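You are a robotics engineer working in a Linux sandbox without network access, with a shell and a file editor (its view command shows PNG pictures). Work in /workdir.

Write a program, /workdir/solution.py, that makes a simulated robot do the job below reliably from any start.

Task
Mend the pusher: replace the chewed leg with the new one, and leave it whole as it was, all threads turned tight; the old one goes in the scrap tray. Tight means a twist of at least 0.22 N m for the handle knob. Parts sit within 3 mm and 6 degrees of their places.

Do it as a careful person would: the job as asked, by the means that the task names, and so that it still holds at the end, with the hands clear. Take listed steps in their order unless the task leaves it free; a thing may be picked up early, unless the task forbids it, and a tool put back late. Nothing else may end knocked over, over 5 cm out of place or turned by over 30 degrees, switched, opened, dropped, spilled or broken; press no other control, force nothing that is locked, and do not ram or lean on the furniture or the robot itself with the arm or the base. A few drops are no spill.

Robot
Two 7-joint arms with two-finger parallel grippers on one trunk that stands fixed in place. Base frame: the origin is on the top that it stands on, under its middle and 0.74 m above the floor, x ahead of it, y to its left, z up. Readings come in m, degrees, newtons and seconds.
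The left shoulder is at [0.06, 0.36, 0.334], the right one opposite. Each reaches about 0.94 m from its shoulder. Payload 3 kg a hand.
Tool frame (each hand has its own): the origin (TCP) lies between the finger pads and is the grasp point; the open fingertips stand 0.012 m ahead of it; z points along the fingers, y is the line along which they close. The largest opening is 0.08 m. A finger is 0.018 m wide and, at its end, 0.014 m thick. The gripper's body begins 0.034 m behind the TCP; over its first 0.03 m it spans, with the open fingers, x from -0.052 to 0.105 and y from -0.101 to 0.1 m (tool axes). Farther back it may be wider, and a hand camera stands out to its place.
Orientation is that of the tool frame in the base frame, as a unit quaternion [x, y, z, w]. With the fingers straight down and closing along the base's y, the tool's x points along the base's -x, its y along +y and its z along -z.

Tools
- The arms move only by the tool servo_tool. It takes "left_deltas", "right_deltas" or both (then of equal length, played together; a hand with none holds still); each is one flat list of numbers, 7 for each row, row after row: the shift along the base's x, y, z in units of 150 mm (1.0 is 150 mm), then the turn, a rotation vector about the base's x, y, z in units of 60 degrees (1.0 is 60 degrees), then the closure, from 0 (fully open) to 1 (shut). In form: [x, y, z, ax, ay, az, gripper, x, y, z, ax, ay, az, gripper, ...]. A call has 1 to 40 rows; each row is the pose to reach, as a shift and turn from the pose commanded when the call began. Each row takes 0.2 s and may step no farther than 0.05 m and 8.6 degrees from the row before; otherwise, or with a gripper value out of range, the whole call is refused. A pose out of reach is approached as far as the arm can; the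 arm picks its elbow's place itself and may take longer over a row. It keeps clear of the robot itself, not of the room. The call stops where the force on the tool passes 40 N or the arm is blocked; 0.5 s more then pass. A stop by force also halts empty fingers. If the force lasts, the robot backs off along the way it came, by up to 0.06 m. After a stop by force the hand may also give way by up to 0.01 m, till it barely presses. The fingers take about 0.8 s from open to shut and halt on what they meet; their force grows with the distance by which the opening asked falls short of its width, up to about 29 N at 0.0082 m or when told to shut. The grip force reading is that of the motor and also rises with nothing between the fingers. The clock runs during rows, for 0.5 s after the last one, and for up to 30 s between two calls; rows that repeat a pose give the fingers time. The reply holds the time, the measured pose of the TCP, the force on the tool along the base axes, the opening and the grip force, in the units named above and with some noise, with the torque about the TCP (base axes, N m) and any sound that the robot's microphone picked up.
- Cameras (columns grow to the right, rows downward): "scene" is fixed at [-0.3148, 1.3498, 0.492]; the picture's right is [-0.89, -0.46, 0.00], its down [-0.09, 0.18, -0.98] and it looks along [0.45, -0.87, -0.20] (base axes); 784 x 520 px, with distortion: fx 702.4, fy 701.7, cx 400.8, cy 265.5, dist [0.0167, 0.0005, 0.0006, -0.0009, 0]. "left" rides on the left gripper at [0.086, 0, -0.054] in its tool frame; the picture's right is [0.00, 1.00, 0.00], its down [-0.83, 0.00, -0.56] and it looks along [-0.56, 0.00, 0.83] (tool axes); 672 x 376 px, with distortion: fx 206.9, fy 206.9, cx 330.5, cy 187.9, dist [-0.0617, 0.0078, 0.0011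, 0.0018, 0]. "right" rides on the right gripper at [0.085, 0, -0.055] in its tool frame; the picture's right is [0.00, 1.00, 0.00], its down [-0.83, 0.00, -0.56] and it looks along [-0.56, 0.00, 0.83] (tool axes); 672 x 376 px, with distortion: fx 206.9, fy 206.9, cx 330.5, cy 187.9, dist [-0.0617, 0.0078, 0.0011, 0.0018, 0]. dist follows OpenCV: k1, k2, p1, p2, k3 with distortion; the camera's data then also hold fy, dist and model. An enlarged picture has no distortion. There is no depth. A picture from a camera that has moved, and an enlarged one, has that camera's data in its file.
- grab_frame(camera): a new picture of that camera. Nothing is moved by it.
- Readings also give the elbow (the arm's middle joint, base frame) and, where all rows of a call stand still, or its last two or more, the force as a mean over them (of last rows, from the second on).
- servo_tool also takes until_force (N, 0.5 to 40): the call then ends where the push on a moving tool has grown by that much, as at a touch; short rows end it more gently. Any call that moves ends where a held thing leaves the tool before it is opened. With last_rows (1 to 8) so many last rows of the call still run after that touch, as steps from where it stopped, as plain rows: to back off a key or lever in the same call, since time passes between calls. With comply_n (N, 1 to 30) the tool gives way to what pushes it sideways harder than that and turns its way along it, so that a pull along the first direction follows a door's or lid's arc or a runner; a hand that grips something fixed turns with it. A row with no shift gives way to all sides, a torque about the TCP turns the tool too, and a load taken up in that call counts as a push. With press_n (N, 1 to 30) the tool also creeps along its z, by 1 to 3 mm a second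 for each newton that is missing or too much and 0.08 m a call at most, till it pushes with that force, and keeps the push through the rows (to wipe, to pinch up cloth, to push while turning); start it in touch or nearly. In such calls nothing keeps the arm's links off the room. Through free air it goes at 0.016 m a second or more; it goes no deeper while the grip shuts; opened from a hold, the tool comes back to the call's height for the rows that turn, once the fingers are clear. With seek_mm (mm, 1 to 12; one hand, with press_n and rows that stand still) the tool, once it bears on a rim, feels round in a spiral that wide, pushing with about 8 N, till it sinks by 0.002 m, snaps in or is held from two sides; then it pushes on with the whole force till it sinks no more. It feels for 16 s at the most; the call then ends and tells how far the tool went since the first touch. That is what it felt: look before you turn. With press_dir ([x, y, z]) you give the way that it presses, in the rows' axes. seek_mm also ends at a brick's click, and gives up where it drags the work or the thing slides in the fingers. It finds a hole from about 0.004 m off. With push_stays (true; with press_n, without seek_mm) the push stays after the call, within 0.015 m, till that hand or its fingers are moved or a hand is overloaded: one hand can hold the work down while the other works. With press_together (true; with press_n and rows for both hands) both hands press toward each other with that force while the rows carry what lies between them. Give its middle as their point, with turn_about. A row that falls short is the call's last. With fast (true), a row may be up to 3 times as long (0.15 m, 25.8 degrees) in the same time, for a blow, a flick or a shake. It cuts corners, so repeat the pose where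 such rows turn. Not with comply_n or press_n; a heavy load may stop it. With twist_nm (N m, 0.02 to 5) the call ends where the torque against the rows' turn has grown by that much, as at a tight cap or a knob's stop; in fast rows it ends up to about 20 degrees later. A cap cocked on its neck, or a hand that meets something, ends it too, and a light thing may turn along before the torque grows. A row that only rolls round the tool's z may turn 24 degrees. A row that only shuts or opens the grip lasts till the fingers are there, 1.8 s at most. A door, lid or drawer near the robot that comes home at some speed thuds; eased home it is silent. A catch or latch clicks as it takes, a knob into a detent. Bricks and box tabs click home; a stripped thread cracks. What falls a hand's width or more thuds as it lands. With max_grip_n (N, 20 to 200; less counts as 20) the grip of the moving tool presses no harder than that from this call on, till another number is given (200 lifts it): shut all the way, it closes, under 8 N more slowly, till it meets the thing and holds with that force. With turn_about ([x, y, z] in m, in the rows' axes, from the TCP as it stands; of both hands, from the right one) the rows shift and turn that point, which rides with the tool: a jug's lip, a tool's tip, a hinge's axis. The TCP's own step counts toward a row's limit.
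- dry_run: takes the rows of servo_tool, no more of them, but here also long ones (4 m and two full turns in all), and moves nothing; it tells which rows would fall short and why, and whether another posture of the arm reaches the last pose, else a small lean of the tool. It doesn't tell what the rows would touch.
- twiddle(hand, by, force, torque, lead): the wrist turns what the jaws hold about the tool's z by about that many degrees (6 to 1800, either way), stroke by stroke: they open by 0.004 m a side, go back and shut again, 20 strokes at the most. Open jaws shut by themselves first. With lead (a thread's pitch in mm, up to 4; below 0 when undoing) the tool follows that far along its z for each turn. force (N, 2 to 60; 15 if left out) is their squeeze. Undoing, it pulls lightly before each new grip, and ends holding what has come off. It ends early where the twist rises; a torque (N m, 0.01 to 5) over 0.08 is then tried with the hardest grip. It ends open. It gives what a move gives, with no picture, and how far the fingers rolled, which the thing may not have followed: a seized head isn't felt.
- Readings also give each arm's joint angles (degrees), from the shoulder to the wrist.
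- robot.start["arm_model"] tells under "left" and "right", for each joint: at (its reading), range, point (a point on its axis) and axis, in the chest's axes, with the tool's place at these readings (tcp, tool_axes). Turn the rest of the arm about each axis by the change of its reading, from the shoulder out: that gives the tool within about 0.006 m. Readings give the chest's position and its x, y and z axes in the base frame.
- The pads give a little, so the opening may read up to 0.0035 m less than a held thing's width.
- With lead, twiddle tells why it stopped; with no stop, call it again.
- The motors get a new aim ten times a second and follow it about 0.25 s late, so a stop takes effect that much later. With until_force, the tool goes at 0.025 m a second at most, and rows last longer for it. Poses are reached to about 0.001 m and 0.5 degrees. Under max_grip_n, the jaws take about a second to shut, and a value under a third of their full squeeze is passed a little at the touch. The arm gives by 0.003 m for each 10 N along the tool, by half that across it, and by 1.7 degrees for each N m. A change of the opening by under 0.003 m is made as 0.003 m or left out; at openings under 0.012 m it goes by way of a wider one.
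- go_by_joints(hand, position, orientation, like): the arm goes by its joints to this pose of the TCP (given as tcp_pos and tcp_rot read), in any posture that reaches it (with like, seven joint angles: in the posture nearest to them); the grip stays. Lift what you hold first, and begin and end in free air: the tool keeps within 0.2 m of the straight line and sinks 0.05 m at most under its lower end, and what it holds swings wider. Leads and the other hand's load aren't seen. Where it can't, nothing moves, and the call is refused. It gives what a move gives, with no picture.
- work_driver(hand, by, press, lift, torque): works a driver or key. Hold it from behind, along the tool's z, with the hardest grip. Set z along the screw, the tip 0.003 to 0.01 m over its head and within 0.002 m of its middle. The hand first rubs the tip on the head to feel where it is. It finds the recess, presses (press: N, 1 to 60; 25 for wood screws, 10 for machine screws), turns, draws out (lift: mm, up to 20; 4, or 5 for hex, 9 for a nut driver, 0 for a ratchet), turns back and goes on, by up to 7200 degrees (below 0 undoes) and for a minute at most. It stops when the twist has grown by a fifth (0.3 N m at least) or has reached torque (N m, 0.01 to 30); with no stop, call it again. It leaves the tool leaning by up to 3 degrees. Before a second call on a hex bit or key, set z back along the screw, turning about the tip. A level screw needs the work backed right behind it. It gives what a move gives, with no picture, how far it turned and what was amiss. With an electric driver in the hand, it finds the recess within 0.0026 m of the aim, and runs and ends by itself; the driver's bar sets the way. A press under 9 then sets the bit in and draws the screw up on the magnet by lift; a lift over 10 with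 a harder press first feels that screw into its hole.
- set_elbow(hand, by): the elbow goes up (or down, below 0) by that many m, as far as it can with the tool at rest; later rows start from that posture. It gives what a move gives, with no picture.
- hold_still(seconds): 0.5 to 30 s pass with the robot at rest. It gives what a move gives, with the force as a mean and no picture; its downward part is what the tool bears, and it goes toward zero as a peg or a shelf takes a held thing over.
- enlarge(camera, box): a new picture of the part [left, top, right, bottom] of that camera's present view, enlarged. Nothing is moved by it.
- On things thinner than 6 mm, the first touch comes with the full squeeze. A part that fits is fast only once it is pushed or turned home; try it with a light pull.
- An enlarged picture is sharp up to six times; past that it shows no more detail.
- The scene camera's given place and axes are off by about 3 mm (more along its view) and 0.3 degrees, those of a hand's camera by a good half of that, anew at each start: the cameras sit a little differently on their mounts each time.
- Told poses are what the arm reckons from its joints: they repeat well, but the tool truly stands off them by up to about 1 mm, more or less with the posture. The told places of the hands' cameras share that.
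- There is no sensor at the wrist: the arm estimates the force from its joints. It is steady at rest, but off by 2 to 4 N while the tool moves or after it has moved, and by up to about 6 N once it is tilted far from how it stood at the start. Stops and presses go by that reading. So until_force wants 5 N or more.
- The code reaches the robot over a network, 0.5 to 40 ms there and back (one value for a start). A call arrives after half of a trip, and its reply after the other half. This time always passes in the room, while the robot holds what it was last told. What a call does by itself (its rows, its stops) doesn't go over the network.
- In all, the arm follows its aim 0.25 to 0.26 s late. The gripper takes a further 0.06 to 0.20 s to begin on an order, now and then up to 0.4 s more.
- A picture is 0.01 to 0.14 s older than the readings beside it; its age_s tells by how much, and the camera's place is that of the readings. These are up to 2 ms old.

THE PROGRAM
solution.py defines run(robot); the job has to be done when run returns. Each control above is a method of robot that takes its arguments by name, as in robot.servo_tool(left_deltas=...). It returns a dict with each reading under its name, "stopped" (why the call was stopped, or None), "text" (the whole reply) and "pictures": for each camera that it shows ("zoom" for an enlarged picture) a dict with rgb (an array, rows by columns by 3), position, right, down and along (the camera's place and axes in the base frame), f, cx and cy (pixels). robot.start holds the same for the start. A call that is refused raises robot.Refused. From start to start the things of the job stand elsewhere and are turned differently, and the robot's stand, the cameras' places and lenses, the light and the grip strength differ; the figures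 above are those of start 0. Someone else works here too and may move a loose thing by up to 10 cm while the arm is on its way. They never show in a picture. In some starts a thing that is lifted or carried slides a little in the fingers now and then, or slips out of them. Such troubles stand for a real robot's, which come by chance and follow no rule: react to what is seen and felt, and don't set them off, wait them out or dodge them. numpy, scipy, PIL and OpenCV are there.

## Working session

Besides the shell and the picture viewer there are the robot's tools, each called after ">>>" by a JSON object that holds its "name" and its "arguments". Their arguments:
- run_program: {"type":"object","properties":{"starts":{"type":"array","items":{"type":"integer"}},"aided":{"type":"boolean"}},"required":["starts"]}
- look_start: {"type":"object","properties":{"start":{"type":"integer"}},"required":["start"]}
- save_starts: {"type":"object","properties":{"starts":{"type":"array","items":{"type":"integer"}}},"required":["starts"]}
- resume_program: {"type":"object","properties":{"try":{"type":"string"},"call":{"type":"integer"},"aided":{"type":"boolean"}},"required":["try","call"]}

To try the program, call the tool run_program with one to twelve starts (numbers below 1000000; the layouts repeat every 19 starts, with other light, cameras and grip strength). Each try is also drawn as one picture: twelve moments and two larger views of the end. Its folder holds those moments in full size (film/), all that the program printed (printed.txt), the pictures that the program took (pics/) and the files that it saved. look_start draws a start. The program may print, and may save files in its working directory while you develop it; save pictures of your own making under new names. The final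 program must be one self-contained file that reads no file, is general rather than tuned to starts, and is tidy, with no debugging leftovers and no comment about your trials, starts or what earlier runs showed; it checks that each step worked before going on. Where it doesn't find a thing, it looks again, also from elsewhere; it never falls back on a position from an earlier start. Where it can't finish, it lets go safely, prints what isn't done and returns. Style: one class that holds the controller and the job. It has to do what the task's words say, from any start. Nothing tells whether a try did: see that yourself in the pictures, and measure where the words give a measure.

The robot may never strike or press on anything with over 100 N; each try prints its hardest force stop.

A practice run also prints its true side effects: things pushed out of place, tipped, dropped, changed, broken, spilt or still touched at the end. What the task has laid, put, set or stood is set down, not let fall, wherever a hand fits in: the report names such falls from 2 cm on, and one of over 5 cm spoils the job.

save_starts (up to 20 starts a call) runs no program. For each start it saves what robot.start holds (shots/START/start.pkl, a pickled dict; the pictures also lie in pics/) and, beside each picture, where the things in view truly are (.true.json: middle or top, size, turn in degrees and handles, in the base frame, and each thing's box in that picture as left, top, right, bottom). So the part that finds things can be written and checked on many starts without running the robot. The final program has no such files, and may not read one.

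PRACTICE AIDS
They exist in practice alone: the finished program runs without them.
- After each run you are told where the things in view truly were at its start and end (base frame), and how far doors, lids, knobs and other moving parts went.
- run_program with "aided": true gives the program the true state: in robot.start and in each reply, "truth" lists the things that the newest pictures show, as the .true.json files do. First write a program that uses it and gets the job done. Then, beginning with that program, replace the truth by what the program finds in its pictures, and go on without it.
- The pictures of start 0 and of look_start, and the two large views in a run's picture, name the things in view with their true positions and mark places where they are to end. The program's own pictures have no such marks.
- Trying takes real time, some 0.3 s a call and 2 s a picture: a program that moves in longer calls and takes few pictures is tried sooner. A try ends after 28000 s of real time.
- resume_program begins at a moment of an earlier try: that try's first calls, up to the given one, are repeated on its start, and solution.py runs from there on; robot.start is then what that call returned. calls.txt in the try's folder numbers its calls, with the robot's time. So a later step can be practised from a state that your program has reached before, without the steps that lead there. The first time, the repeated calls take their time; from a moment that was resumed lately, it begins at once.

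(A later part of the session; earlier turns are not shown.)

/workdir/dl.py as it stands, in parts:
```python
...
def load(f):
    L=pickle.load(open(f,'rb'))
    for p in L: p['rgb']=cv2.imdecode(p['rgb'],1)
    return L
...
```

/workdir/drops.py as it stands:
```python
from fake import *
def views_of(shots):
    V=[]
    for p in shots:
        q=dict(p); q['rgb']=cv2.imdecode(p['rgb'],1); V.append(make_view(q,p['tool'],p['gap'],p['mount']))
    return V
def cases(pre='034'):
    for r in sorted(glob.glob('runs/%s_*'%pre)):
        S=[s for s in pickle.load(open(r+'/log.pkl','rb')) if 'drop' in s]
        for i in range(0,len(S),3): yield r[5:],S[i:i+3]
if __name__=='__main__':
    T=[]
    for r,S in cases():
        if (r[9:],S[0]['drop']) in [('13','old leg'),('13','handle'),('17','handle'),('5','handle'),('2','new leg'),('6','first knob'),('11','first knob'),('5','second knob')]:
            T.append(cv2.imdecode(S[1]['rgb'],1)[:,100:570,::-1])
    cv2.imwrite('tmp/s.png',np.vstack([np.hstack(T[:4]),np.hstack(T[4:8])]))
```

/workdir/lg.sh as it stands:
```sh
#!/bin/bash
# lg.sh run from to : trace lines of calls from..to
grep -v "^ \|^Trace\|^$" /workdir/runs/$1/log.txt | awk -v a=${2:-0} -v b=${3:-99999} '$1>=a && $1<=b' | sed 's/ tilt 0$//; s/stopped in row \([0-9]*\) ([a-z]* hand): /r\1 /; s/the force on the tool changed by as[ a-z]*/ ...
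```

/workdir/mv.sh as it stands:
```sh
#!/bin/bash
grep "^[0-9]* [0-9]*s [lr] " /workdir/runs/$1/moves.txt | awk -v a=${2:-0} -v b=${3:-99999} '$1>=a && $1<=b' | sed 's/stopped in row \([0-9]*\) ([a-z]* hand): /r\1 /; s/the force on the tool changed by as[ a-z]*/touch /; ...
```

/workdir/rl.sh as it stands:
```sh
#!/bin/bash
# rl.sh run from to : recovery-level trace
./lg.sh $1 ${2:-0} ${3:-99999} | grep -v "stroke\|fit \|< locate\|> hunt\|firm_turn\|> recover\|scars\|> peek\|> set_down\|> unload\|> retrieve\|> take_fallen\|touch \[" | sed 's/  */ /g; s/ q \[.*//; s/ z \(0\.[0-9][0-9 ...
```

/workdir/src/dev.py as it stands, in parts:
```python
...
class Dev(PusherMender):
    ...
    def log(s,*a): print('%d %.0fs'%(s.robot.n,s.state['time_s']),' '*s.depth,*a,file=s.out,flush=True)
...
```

```bash
cd /workdir && W=250 ./mv.sh 041_start45 329 338; W=200 ./lg.sh 041_start45 328 336; cat t15.py; cat shot.py | head -30
```

```text
330 518s l n25 19.1s to [0.28 0.79 0.4 ] -162.1 err [ 0. -0.1 1.7] [-0.1 0.1 -0. ] gap 0.0 F [0.2, 1.5, 0.5] Tz 0.09 q [-11 -20 -46 123 -16 72 -32] {} 
333 526s r n35 7.9s to [0.2052 0.0561 0.2 ] 57.8 err [ 0.5 0.2 -0.2] [ 0.2 -0. -0.3] gap 0.08 F [0.2, -0.8, 1.9] Tz -0.03 q [ 50 -6 21 148 4 38 -170] {} 
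334 528s r n4 2.1s to [0.2052 0.0561 0.064 ] 57.8 err [-0.9 0.1 0.1] [ 0.3 -0.1 -0.3] gap 0.0571 F [-0.9, -0.4, 1.0] Tz 0.14 q [ 51 16 16 148 -15 17 -157] {} 
335 530s r n11 2.1s to [0.2052 0.0561 0.014 ] 57.8 err [ -0.7 -0.1 -26.5] [-0.2 0.1 0.2] gap 0.0571 F [0.7, 0.8, 3.4] Tz -0.07 q [ 56 20 11 147 -18 14 -154] {'until_force': 9} r7 touch ; the commanded pose now lies on the row's line, as far along as 
336 531s r n4 1.3s to [0.2047 0.0556 0.2 ] 57.6 err [-0.5 -0.2 0.5] [ 0.2 -0. 0. ] gap 0.0571 F [0.9, 0.1, 2.5] Tz 0.0 q [ 48 -7 24 148 4 38 -170] {} 
337 532s r n1 0.8s to [0.2046 0.0555 0.1999] 57.6 err [-0.1 -0.2 0.5] [ 0.4 -0.3 0. ] gap 0.0571 F [0.9, 1.1, 2.4] Tz 0.01 q [ 48 -6 24 148 5 39 -170] {} 
338 533s r n1 0.7s to [0.2046 0.0555 0.2 ] 57.6 err [-0. -0.2 0.5] [ 0.3 -0.2 0. ] gap 0.0571 F [1.1, 0.9, 2.2] Tz 0.0 q [ 48 -6 24 148 5 39 -170] {} 
328 499s     fit sole/None n1 sup 0.91 d 0.2 -0.2 -0.3 | -0.0 -0.0 -0.1 err -0.2 -1.1 -0.5 -0.4
328 499s     fit riser/None n1 sup 0.92 d 0.4 0.3 -0.1 | -0.0 0.0 0.2 err -0.5 0.1 -0.4 0.3
328 499s     fit first knob/None n3 sup 0.91 d 0.3 -0.1 0.0 | 0.0 0.0 -0.5 err 0.1 -0.3 -0.3 0.9
328 499s     fit second knob/None n3 sup 0.96 d -0.2 -0.1 -0.2 | -0.0 0.0 0.5 err 0.1 -0.0 -0.6 1.0
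328 499s     fit tray/None n1 sup 0.69 d 0.2 -0.4 0.1 | -0.0 0.0 0.6 err -1.0 1.5 -1.2 1.2
328 499s      located old leg True at [  9. -93.  11.] yaw -1 tilt 90 err -0.4 -0.9 1.2 -0.2 tilt 90
328 499s     < locate old leg 1.0
328 499s    < settled old leg 0.0
328 499s    > take_fallen old leg l
335 528s      stop: r7 touch [0.2047 0.0556 0.0405] F [0.7, 0.8, 3.4] Tz -0.07
335 530s   SETBACK the fingers landed on the old leg
335 530s  > recover  r
# t15.py RUN call... -> tmp/s.png: raw pictures of the last look at/before each call (all three views with :3)
from drops import *
run=sys.argv[1]; L=pickle.load(open('runs/%s/log.pkl'%run,'rb')); T=[]
for a in sys.argv[2:]:
    c,_,k=a.partition(':'); i=max(i for i,p in enumerate(L) if p['call']<=int(c))
    for p in L[i-int(k or 1)+1:i+1]:
        im=np.ascontiguousarray(cv2.imdecode(p['rgb'],1)[:,76:596,::-1]); cv2.putText(im,str(p['call']),(5,20),0,0.6,(255,255,0),2); T.append(im)
while len(T)%3 and len(T)>3: T.append(T[0]*0)
cv2.imwrite('tmp/s.png',np.vstack([np.hstack(T[i:i+3]) for i in range(0,len(T),3)]))
# shot.py run call[:fitindex] ... -> tmp/s.png  (overlay of fits; call:r = raw)
from vl import *
run=sys.argv[1]; L={p['call']:p for p in load('runs/%s/log.pkl'%run)}
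ims=[]
for a in sys.argv[2:]:
    c,_,k=a.partition(':'); p=L[int(c)]; v=V(p,p['mount'])
    if k=='r' or not p['fits']: im=cv2.resize(p['rgb'][...,::-1],None,fx=2,fy=2,interpolation=cv2.INTER_CUBIC); t=''
    else:
        name,pose,sup,slack,before,poses,group=p['fits'][int(k or 0)]
        mov=[(SHAPES[n],pose@np.linalg.inv(before)@poses[n]) for n in group]; oth=[(SHAPES[n],poses[n]) for n in poses if n not in group]
        im=overlay(v,mov,oth); t='%s %.2f'%(name,sup)
    im=np.ascontiguousarray(im[:,W0:W1]) if (W0:=int(os.environ.get('X0',270)))is not None and (W1:=int(os.environ.get('X1',1070))) else im
    cv2.putText(im,a+' '+t,(5,20),0,0.6,(255,255,0),2); ims.append(im)
n=int(os.environ.get('C',2))
while len(ims)%n and len(ims)>n: ims.append(ims[0]*0)
im=np.vstack([np.hstack(ims[i:i+n]) for i in range(0,len(ims),n)]); s=float(os.environ.get('S',1))
cv2.imwrite('tmp/s.png',cv2.resize(im,None,fx=s,fy=s,interpolation=cv2.INTER_AREA))
```

View /workdir/runs/041_start45/film.png

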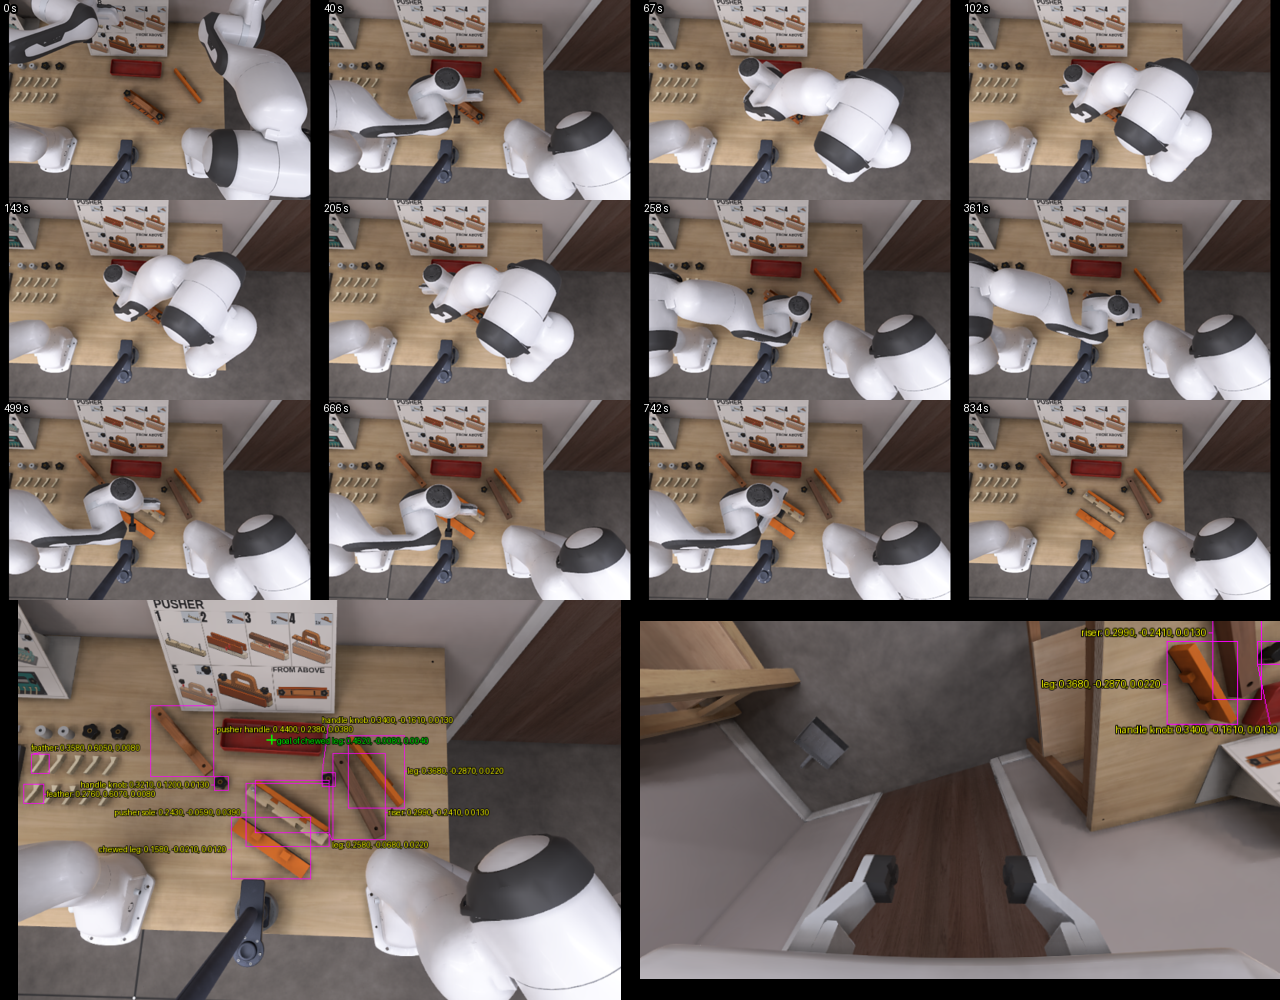

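```bash
cd /workdir && W=210 ./mv.sh 041_start46 547 558; grep -A3 "^554 " runs/041_start46/moves.txt | tail -3 | cut -c1-500; python - <<'EOF'
import pickle,numpy as np
for r in ('041_start46','041_start49'):
    L=pickle.load(open('runs/%s/log.pkl'%r,'rb')); last={}
    for p in L:
        for t in p['truth'] or []:
            if t['name'] in('clamp knob','scrap tray'):
                k=(t['name'],round(t['centre'][1],1) if t['name']=='clamp knob' else 0); c=np.array(t['centre'])
                if k not in last or np.linalg.norm(c-last[k])>0.003: print(r,p['call'],t['name'],c.round(3),t.get('tilt')); last[k]=c
EOF
```

```text
550 982s r n30 16.8s to [ 0.3645 -0.2481 0.2 ] -0.0 err [-0.2 -0.1 0. ] [ 0.3 0.5 -0. ] gap 0.0801 F [-0.6, -0.4, 1.0] Tz -0.1 q [ 6 -28 17 168 13 39 -169] {} 
551 983s r n4 1.5s to [ 0.3645 -0.2481 0.0646] -0.0 err [ 0.7 0.1 -0.1] [ 0.1 -0. -0. ] gap 0.0 F [-1.5, -1.2, 0.4] Tz -0.06 q [ 1 5 17 168 -10 7 -153] {} 
552 986s r n15 2.6s to [ 0.3645 -0.2481 0.0226] -0.0 err [ 0.4 0.5 -19.7] [ 0.1 -0. -0. ] gap 0.0 F [-1.5, 0.0, 1.7] Tz 0.0 q [ 8 11 6 166 -21 3 -145] {'until_force': 6} r10 touch ; the commanded pose now lies 
553 989s r n14 3.3s to [ 0.3249 -0.2486 0.0423] 0.0 err [ 1.4 -0.2 0.2] [0.1 0.2 0.1] gap 0.0 F [2.8, -1.5, 7.6] Tz -0.18 q [ 19 9 -3 172 -25 -1 -140] {'press_n': 6} 
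554 990s r n4 1.3s to [ 0.3263 -0.2484 0.2 ] -0.1 err [ -2.2 0.3 137.6] [-0.1 -0.2 0. ] gap 0.0 F [-2.0, 0.2, 0.2] Tz -0.07 q [ -22 3 38 174 -22 4 -142] {} 
555 991s r n1 0.9s to [ 0.3247 -0.2481 0.0624] -0.1 err [ 0.1 -0. 0. ] [-0. -0. -0.1] gap 0.0161 F [-2.0, 0.2, 0.2] Tz -0.06 q [ -22 3 38 174 -22 4 -142] {} 
556 992s r n4 0.8s to [ 0.3247 -0.2481 0.2 ] -0.1 err [ 0.5 0.7 136.2] [0. 0.1 0. ] gap 0.0161 F [-2.3, -0.7, 0.9] Tz -0.04 q [ -28 2 44 174 -20 4 -143] {} 
558 996s r n1 0.7s to [ 0.3256 -0.2485 0.0634] -0.0 err [-0. -0.2 0.2] [-0.2 -0.1 -0. ] gap 0.0161 F [-1.1, -1.7, 0.7] Tz -0.12 q [ 72 3 -43 174 21 5 -171] {} 
time_s: 990.2
left_tcp_pos: [0.2799, 0.7901, 0.3997]
left_tcp_rot: [-0.155, 0.988, 0.002, 0.001]
041_start46 8 scrap tray [ 0.405 -0.22   0.015] 0
041_start46 14 clamp knob [0.4   0.352 0.013] 0
041_start46 14 clamp knob [0.4   0.427 0.013] 0
041_start46 17 clamp knob [0.4   0.352 0.013] 0
041_start46 17 clamp knob [0.4   0.427 0.013] 0
041_start46 23 clamp knob [0.4   0.352 0.013] 0
041_start46 23 clamp knob [0.4   0.427 0.013] 0
041_start46 26 clamp knob [0.4   0.352 0.013] 0
041_start46 26 clamp knob [0.4   0.427 0.013] 0
041_start46 29 clamp knob [0.4   0.352 0.013] 0
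041_start46 29 clamp knob [0.4   0.427 0.013] 0
041_start46 34 clamp knob [0.4   0.352 0.013] 0
041_start46 34 clamp knob [0.4   0.427 0.013] 0
041_start46 37 clamp knob [0.4   0.352 0.013] 0
041_start46 37 clamp knob [0.4   0.427 0.013] 0
041_start46 40 clamp knob [0.4   0.352 0.013] 0
041_start46 40 clamp knob [0.4   0.427 0.013] 0
041_start46 44 clamp knob [0.4   0.352 0.013] 0
041_start46 44 clamp knob [0.4   0.427 0.013] 0
041_start46 51 clamp knob [0.4   0.352 0.013] 0
041_start46 51 clamp knob [0.4   0.427 0.013] 0
041_start46 56 clamp knob [0.4   0.352 0.013] 0
041_start46 56 clamp knob [0.4   0.427 0.013] 0
041_start46 60 clamp knob [0.4   0.352 0.013] 0
041_start46 60 clamp knob [0.4   0.427 0.013] 0
041_start46 64 clamp knob [0.4   0.352 0.013] 0
041_start46 64 clamp knob [0.4   0.427 0.013] 0
041_start46 68 clamp knob [0.4   0.352 0.013] 0
041_start46 68 clamp knob [0.4   0.427 0.013] 0
041_start46 72 clamp knob [0.4   0.352 0.013] 0
041_start46 72 clamp knob [0.4   0.427 0.013] 0
041_start46 76 clamp knob [0.4   0.352 0.013] 0
041_start46 76 clamp knob [0.4   0.427 0.013] 0
041_start46 80 clamp knob [0.4   0.352 0.013] 0
041_start46 80 clamp knob [0.4   0.427 0.013] 0
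041_start46 84 clamp knob [0.4   0.352 0.013] 0
041_start46 84 clamp knob [0.4   0.427 0.013] 0
041_start46 88 clamp knob [0.4   0.352 0.013] 0
041_start46 88 clamp knob [0.4   0.427 0.013] 0
041_start46 92 clamp knob [0.4   0.352 0.013] 0
041_start46 92 clamp knob [0.4   0.427 0.013] 0
041_start46 96 clamp knob [0.4   0.352 0.013] 0
041_start46 96 clamp knob [0.4   0.427 0.013] 0
041_start46 100 clamp knob [0.4   0.352 0.013] 0
041_start46 100 clamp knob [0.4   0.427 0.013] 0
041_start46 104 clamp knob [0.4   0.352 0.013] 0
041_start46 104 clamp knob [0.4   0.427 0.013] 0
041_start46 108 clamp knob [0.4   0.352 0.013] 0
041_start46 108 clamp knob [0.4   0.427 0.013] 0
041_start46 112 clamp knob [0.4   0.352 0.013] 0
041_start46 112 clamp knob [0.4   0.427 0.013] 0
041_start46 116 clamp knob [0.4   0.352 0.013] 0
041_start46 116 clamp knob [0.4   0.427 0.013] 0
041_start46 120 clamp knob [0.4   0.352 0.013] 0
041_start46 120 clamp knob [0.4   0.427 0.013] 0
041_start46 124 clamp knob [0.4   0.352 0.013] 0
041_start46 124 clamp knob [0.4   0.427 0.013] 0
041_start46 128 clamp knob [0.4   0.352 0.013] 0
041_start46 128 clamp knob [0.4   0.427 0.013] 0
041_start46 132 clamp knob [0.4   0.352 0.013] 0
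041_start46 132 clamp knob [0.4   0.427 0.013] 0
041_start46 136 clamp knob [0.4   0.352 0.013] 0
041_start46 136 clamp knob [0.4   0.427 0.013] 0
041_start46 140 clamp knob [0.4   0.352 0.013] 0
041_start46 140 clamp knob [0.4   0.427 0.013] 0
041_start46 151 clamp knob [0.4   0.352 0.013] 0
041_start46 151 clamp knob [0.4   0.427 0.013] 0
041_start46 158 clamp knob [0.4   0.352 0.013] 0
041_start46 158 clamp knob [0.4   0.427 0.013] 0
041_start46 163 clamp knob [0.4   0.352 0.013] 0
041_start46 163 clamp knob [0.4   0.427 0.013] 0
041_start46 167 clamp knob [0.4   0.352 0.013] 0
041_start46 167 clamp knob [0.4   0.427 0.013] 0
041_start46 171 clamp knob [0.4   0.352 0.013] 0
041_start46 171 clamp knob [0.4   0.427 0.013] 0
041_start46 175 clamp knob [0.4   0.352 0.013] 0
041_start46 175 clamp knob [0.4   0.427 0.013] 0
041_start46 179 clamp knob [0.4   0.352 0.013] 0
041_start46 179 clamp knob [0.4   0.427 0.013] 0
041_start46 183 clamp knob [0.4   0.352 0.013] 0
041_start46 183 clamp knob [0.4   0.427 0.013] 0
041_start46 187 clamp knob [0.4   0.352 0.013] 0
041_start46 187 clamp knob [0.4   0.427 0.013] 0
041_start46 191 clamp knob [0.4   0.352 0.013] 0
041_start46 191 clamp knob [0.4   0.427 0.013] 0
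041_start46 195 clamp knob [0.4   0.352 0.013] 0
041_start46 195 clamp knob [0.4   0.427 0.013] 0
041_start46 199 clamp knob [0.4   0.352 0.013] 0
041_start46 199 clamp knob [0.4   0.427 0.013] 0
041_start46 203 clamp knob [0.4   0.352 0.013] 0
041_start46 203 clamp knob [0.4   0.427 0.013] 0
041_start46 207 clamp knob [0.4   0.352 0.013] 0
041_start46 207 clamp knob [0.4   0.427 0.013] 0
041_start46 211 clamp knob [0.4   0.352 0.013] 0
041_start46 211 clamp knob [0.4   0.427 0.013] 0
041_start46 215 clamp knob [0.4   0.352 0.013] 0
041_start46 215 clamp knob [0.4   0.427 0.013] 0
041_start46 219 clamp knob [0.4   0.352 0.013] 0
041_start46 219 clamp knob [0.4   0.427 0.013] 0
041_start46 223 clamp knob [0.4   0.352 0.013] 0
041_start46 223 clamp knob [0.4   0.427 0.013] 0
041_start46 227 clamp knob [0.4   0.352 0.013] 0
041_start46 227 clamp knob [0.4   0.427 0.013] 0
041_start46 231 clamp knob [0.4   0.352 0.013] 0
041_start46 231 clamp knob [0.4   0.427 0.013] 0
041_start46 235 clamp knob [0.4   0.352 0.013] 0
041_start46 235 clamp knob [0.4   0.427 0.013] 0
041_start46 239 clamp knob [0.4   0.352 0.013] 0
041_start46 239 clamp knob [0.4   0.427 0.013] 0
041_start46 243 clamp knob [0.4   0.352 0.013] 0
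041_start46 243 clamp knob [0.4   0.427 0.013] 0
041_start46 247 clamp knob [0.4   0.352 0.013] 0
041_start46 247 clamp knob [0.4   0.427 0.013] 0
041_start46 258 clamp knob [0.4   0.352 0.013] 0
041_start46 258 clamp knob [0.4   0.427 0.013] 0
041_start46 263 clamp knob [0.4   0.352 0.013] 0
041_start46 263 clamp knob [0.4   0.427 0.013] 0
041_start46 274 clamp knob [0.4   0.352 0.013] 0
041_start46 274 clamp knob [0.4   0.427 0.013] 0
041_start46 279 clamp knob [0.4   0.352 0.013] 0
041_start46 279 clamp knob [0.4   0.427 0.013] 0
041_start46 290 clamp knob [0.4   0.352 0.013] 0
041_start46 295 clamp knob [0.4   0.427 0.013] 0
041_start46 305 clamp knob [0.4   0.352 0.013] 0
041_start46 373 clamp knob [0.4   0.427 0.013] 0
041_start46 376 clamp knob [0.4   0.352 0.013] 0
041_start46 376 clamp knob [0.4   0.427 0.013] 0
041_start46 379 clamp knob [0.4   0.352 0.013] 0
041_start46 379 clamp knob [0.4   0.427 0.013] 0
041_start46 479 scrap tray [ 0.409 -0.221  0.015] 0
041_start46 561 scrap tray [ 0.377 -0.227  0.015] 0
041_start46 604 scrap tray [ 0.374 -0.225  0.015] 0
041_start46 724 clamp knob [0.4   0.352 0.013] 0
041_start46 724 clamp knob [0.4   0.427 0.013] 0
041_start46 732 clamp knob [0.4   0.352 0.013] 0
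041_start46 756 clamp knob [0.4   0.427 0.013] 0
041_start46 759 clamp knob [0.4   0.352 0.013] 0
041_start46 759 clamp knob [0.4   0.427 0.013] 0
041_start46 765 clamp knob [0.4   0.352 0.013] 0
041_start46 765 clamp knob [0.4   0.427 0.013] 0
041_start46 769 clamp knob [0.4   0.352 0.013] 0
041_start46 778 clamp knob [0.4   0.427 0.013] 0
041_start46 781 clamp knob [0.4   0.352 0.013] 0
041_start46 781 clamp knob [0.4   0.427 0.013] 0
041_start46 787 clamp knob [0.4   0.352 0.013] 0
041_start46 787 clamp knob [0.4   0.427 0.013] 0
041_start46 791 clamp knob [0.4   0.352 0.013] 0
041_start46 796 clamp knob [0.4   0.427 0.013] 0
041_start46 800 clamp knob [0.4   0.352 0.013] 0
041_start46 800 clamp knob [0.4   0.427 0.013] 0
041_start46 809 clamp knob [0.4   0.352 0.013] 0
041_start46 809 clamp knob [0.4   0.427 0.013] 0
041_start46 815 clamp knob [0.4   0.352 0.013] 0
041_start46 815 clamp knob [0.4   0.427 0.013] 0
041_start46 819 clamp knob [0.4   0.352 0.013] 0
041_start46 819 clamp knob [0.4   0.427 0.013] 0
041_start46 823 clamp knob [0.4   0.352 0.013] 0
041_start46 823 clamp knob [0.4   0.427 0.013] 0
041_start46 827 clamp knob [0.4   0.352 0.013] 0
041_start46 827 clamp knob [0.4   0.427 0.013] 0
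041_start46 831 clamp knob [0.4   0.352 0.013] 0
041_start46 831 clamp knob [0.4   0.427 0.013] 0
041_start46 835 clamp knob [0.4   0.352 0.013] 0
041_start46 835 clamp knob [0.4   0.427 0.013] 0
041_start46 839 clamp knob [0.4   0.352 0.013] 0
041_start46 839 clamp knob [0.4   0.427 0.013] 0
041_start46 843 clamp knob [0.4   0.352 0.013] 0
041_start46 843 clamp knob [0.4   0.427 0.013] 0
041_start46 847 clamp knob [0.4   0.352 0.013] 0
041_start46 847 clamp knob [0.4   0.427 0.013] 0
041_start46 851 clamp knob [0.4   0.352 0.013] 0
041_start46 851 clamp knob [0.4   0.427 0.013] 0
041_start46 855 clamp knob [0.4   0.352 0.013] 0
041_start46 855 clamp knob [0.4   0.427 0.013] 0
041_start46 859 clamp knob [0.4   0.352 0.013] 0
041_start46 859 clamp knob [0.4   0.427 0.013] 0
041_start46 863 clamp knob [0.4   0.352 0.013] 0
041_start46 863 clamp knob [0.4   0.427 0.013] 0
041_start46 867 clamp knob [0.4   0.352 0.013] 0
041_start46 867 clamp knob [0.4   0.427 0.013] 0
041_start46 871 clamp knob [0.4   0.352 0.013] 0
041_start46 871 clamp knob [0.4   0.427 0.013] 0
041_start46 875 clamp knob [0.4   0.352 0.013] 0
041_start46 875 clamp knob [0.4   0.427 0.013] 0
041_start46 879 clamp knob [0.4   0.352 0.013] 0
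041_start46 879 clamp knob [0.4   0.427 0.013] 0
041_start46 883 clamp knob [0.4   0.352 0.013] 0
041_start46 883 clamp knob [0.4   0.427 0.013] 0
041_start46 887 clamp knob [0.4   0.352 0.013] 0
041_start46 887 clamp knob [0.4   0.427 0.013] 0
041_start46 892 clamp knob [0.4   0.352 0.013] 0
041_start46 892 clamp knob [0.4   0.427 0.013] 0
041_start46 897 clamp knob [0.4   0.352 0.013] 0
041_start46 897 clamp knob [0.4   0.427 0.013] 0
041_start46 902 clamp knob [0.4   0.352 0.013] 0
041_start46 902 clamp knob [0.4   0.427 0.013] 0
041_start46 907 clamp knob [0.4   0.352 0.013] 0
041_start46 907 clamp knob [0.4   0.427 0.013] 0
041_start46 912 clamp knob [0.4   0.352 0.013] 0
041_start46 912 clamp knob [0.4   0.427 0.013] 0
041_start46 917 clamp knob [0.4   0.352 0.013] 0
041_start46 917 clamp knob [0.4   0.427 0.013] 0
041_start46 927 clamp knob [0.416 0.386 0.013] 0
041_start46 927 clamp knob [0.4   0.427 0.013] 0
041_start46 930 clamp knob [0.416 0.386 0.013] 0
041_start46 930 clamp knob [0.4   0.427 0.013] 0
041_start46 933 clamp knob [0.416 0.386 0.013] 0
041_start46 933 clamp knob [0.4   0.427 0.013] 0
041_start46 943 clamp knob [0.416 0.386 0.013] 0
041_start46 943 clamp knob [0.4   0.427 0.013] 0
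041_start46 946 clamp knob [0.416 0.386 0.013] 0
041_start46 946 clamp knob [0.4   0.427 0.013] 0
041_start46 952 clamp knob [0.416 0.386 0.013] 0
041_start46 952 clamp knob [0.4   0.427 0.013] 0
041_start46 955 clamp knob [0.416 0.386 0.013] 0
041_start46 955 clamp knob [0.4   0.427 0.013] 0
041_start46 958 clamp knob [0.416 0.386 0.013] 0
041_start46 958 clamp knob [0.4   0.427 0.013] 0
041_start46 1018 clamp knob [0.401 0.387 0.016] 49
041_start46 1022 clamp knob [0.399 0.428 0.013] 0
041_start46 1034 clamp knob [0.401 0.387 0.016] 49
041_start46 1034 clamp knob [0.399 0.428 0.013] 0
041_start46 1040 clamp knob [0.401 0.387 0.016] 49
041_start46 1040 clamp knob [0.399 0.428 0.013] 0
041_start46 1044 clamp knob [0.401 0.387 0.016] 49
041_start46 1044 clamp knob [0.399 0.428 0.013] 0
041_start46 1048 clamp knob [0.401 0.387 0.016] 49
041_start46 1048 clamp knob [0.399 0.428 0.013] 0
041_start46 1052 clamp knob [0.401 0.387 0.016] 49
041_start46 1052 clamp knob [0.399 0.428 0.013] 0
041_start46 1056 clamp knob [0.401 0.387 0.016] 49
041_start46 1056 clamp knob [0.399 0.428 0.013] 0
041_start46 1060 clamp knob [0.401 0.387 0.016] 49
041_start46 1060 clamp knob [0.399 0.428 0.013] 0
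041_start46 1064 clamp knob [0.401 0.387 0.016] 49
041_start46 1064 clamp knob [0.399 0.428 0.013] 0
041_start46 1068 clamp knob [0.401 0.387 0.016] 49
041_start46 1068 clamp knob [0.399 0.428 0.013] 0
041_start46 1072 clamp knob [0.401 0.387 0.016] 49
041_start46 1072 clamp knob [0.399 0.428 0.013] 0
041_start46 1076 clamp knob [0.401 0.387 0.016] 49
041_start46 1076 clamp knob [0.399 0.428 0.013] 0
041_start46 1080 clamp knob [0.401 0.387 0.016] 49
041_start46 1080 clamp knob [0.399 0.428 0.013] 0
041_start46 1084 clamp knob [0.401 0.387 0.016] 49
041_start46 1084 clamp knob [0.399 0.428 0.013] 0
041_start46 1088 clamp knob [0.401 0.387 0.016] 49
041_start46 1088 clamp knob [0.399 0.428 0.013] 0
041_start46 1092 clamp knob [0.401 0.387 0.016] 49
041_start46 1092 clamp knob [0.399 0.428 0.013] 0
041_start46 1096 clamp knob [0.401 0.387 0.016] 49
041_start46 1096 clamp knob [0.399 0.428 0.013] 0
041_start46 1100 clamp knob [0.401 0.387 0.016] 49
041_start46 1100 clamp knob [0.399 0.428 0.013] 0
041_start46 1104 clamp knob [0.401 0.387 0.016] 49
041_start46 1104 clamp knob [0.399 0.428 0.013] 0
041_start46 1108 clamp knob [0.401 0.387 0.016] 49
041_start46 1108 clamp knob [0.399 0.428 0.013] 0
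041_start46 1112 clamp knob [0.401 0.387 0.016] 49
041_start46 1112 clamp knob [0.399 0.428 0.013] 0
041_start46 1117 clamp knob [0.401 0.387 0.016] 49
041_start46 1117 clamp knob [0.399 0.428 0.013] 0
041_start46 1122 clamp knob [0.401 0.387 0.016] 49
041_start46 1122 clamp knob [0.399 0.428 0.013] 0
041_start46 1127 clamp knob [0.401 0.387 0.016] 49
041_start46 1127 clamp knob [0.399 0.428 0.013] 0
041_start46 1132 clamp knob [0.401 0.387 0.016] 49
041_start46 1132 clamp knob [0.399 0.428 0.013] 0
041_start46 1137 clamp knob [0.401 0.387 0.016] 49
041_start46 1137 clamp knob [0.399 0.428 0.013] 0
041_start46 1142 clamp knob [0.401 0.387 0.016] 49
041_start46 1142 clamp knob [0.399 0.428 0.013] 0
041_start49 8 scrap tray [ 0.405 -0.17   0.015] 0
041_start49 14 clamp knob [0.4   0.402 0.013] 0
041_start49 60 clamp knob [0.4   0.477 0.013] 0
041_start49 346 scrap tray [ 0.376 -0.169  0.015] 0
041_start49 489 scrap tray [ 0.381 -0.17   0.015] 0
```

```bash
cd /workdir && ./rl.sh 041_start40 150 330 | grep -v "choose\|> pick" | head -30; a=$(grep "DROP first" runs/041_start40/log.txt | cut -d' ' -f1); ./rl.sh 041_start40 $((a-8)) $((a+45)); W=200 ./mv.sh 041_start40 $((a-4)) $((a+3))
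```

```text
160 239s located second knob True at [98. 0. 77.] yaw 72 tilt 2 err -2.0 1.6 0.1 -0.5
160 239s < settled second knob 1.0
160 239s > take_off second knob r
160 239s > unscrew second knob r
164 256s SETBACK the second knob is not on the pusher
177 278s located second knob True at [98. 0. 77.] yaw 144 tilt 1 err 1.9 0.3 1.8 -0.1
177 278s < settled second knob 1.0
177 278s > take_off second knob l
177 278s > unscrew second knob l
183 297s < reach_knob second knob 180.0
282 449s < lower 0.0001 gap 0.0321 29.2 z0.022
284 451s > take_off handle l
295 470s < close_in handle None gap 0.0218 30.2 z0.120
302 477s < lower -0.0004 gap 0.0218 29.7 z0.066
304 479s > take_off riser r
311 486s < close_in riser None gap 0.0298 29.6 z0.056
318 496s < lower -0.0012 gap 0.0298 29.2 z0.029
320 498s > scrap old leg r
327 506s < close_in old leg None gap 0.0128 30.0 z0.042
642 952s < close_in first knob None gap 0.032 29.7 z0.025
645 952s < choose first knob sole right cost 1.7 goal [0.14 0.085] -25
645 952s > insert first knob r
647 956s DROP first knob z 88
648 957s SETBACK the first knob slipped out of the fingers
660 968s located first knob False at [-99. 1. 14.] yaw 65 tilt 0 err -85.2 178.2 -63.5 -1.6
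660 968s > overview r
673 993s located first knob False at [-99. 1. 14.] yaw 65 tilt 0 err -85.2 178.2 -63.5 -1.6
673 993s SETBACK the first knob is nowhere to be seen
683 1013s located first knob False at [-99. 1. 13.] yaw 65 tilt 0 err -85.2 178.2 -63.5 -1.6
683 1013s > overview r
643 952s r n2 0.9s to [0.2803 0.12 0.0379] 51.4 err [-0.4 0.2 0.1] [-0.1 -0.1 0.2] gap 0.032 F [-0.2, -0.8, -0.9] Tz 0.04 q [ 61 29 3 130 -5 22 -162] {} 
647 956s r n11 3.2s to [0.1416 0.085 0.114 ] 51.3 err [-0.3 0.3 -0.4] [ 0.3 -0. -0.1] gap 0.0399 F [-0.4, -0.1, -0.1] Tz -0.01 q [ 70 8 10 147 -3 25 -150] {} 
648 957s r n1 1.3s to [0.1416 0.085 0.114 ] 51.3 err [-0.3 0.2 0.6] [ 0.3 -0. -0.1] gap 0.0 F [-0.7, -0.5, 0.4] Tz 0.03 q [ 70 9 10 147 -3 25 -150] {} 
649 958s r n1 0.9s to [0.1415 0.0849 0.1138] 51.3 err [-0.2 0.1 0.4] [ 0.2 -0. -0.1] gap 0.016 F [-0.7, -0.5, 0.4] Tz 0.02 q [ 70 9 10 147 -3 25 -150] {} 
650 959s r n3 1.1s to [0.1415 0.0848 0.2 ] 51.4 err [-0.2 -0.1 0.2] [ 0.1 -0. -0.1] gap 0.016 F [-1.2, 0.0, -0.6] Tz -0.02 q [ 68 -4 11 146 2 38 -153] {} 
```

```bash
cd /workdir && python - <<'EOF'
import glob,re,collections,os
tot=0; C=collections.Counter(); runs=0; seen=set()
for f in sorted(glob.glob('runs/0[2-4]*_start*/log.txt')):
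    L=open(f).read().splitlines()
    if not any('take_off' in l for l in L): continue
    runs+=1; ev=[]; last=-99; task=''
    for l in L:
        w=l.split()
        if not w or not w[0].isdigit(): continue
        if 'DROP' in l: last=int(w[0])
        if 'SETBACK' in l and ('slipped' in l or 'shifted in' in l or 'sit well' in l or 'come to stand' in l) and int(w[0])-last>12: ev.append(w[0]+' '+' '.join(w[4:])[:24])
    if ev: print(f[5:-8],'inj' if last>0 else '',ev[:5])
print(runs)
EOF
```

```text
029_start18  ['299 handle slipped out of th']
029_start4  ['357 new leg slipped out of t', '424 handle slipped out of th']
031_start3  ['283 riser slipped out of the']
031_start7  ['273 handle slipped out of th']
035_start10 inj ['309 second knob slipped out ', '391 riser slipped out of the']
035_start16 inj ['390 second knob slipped out ']
036_start16 inj ['249 second knob slipped out ', '366 second knob slipped out ', '478 second knob slipped out ', '1295 old leg slipped out of t', '1533 handle did not come to s']
036_start3 inj ['463 handle slipped out of th', '528 handle has shifted in th']
036_start6 inj ['516 handle has shifted in th']
038_start37 inj ['766 handle has shifted in th']
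040_start4  ['53 sole did not come to sta']
73
```

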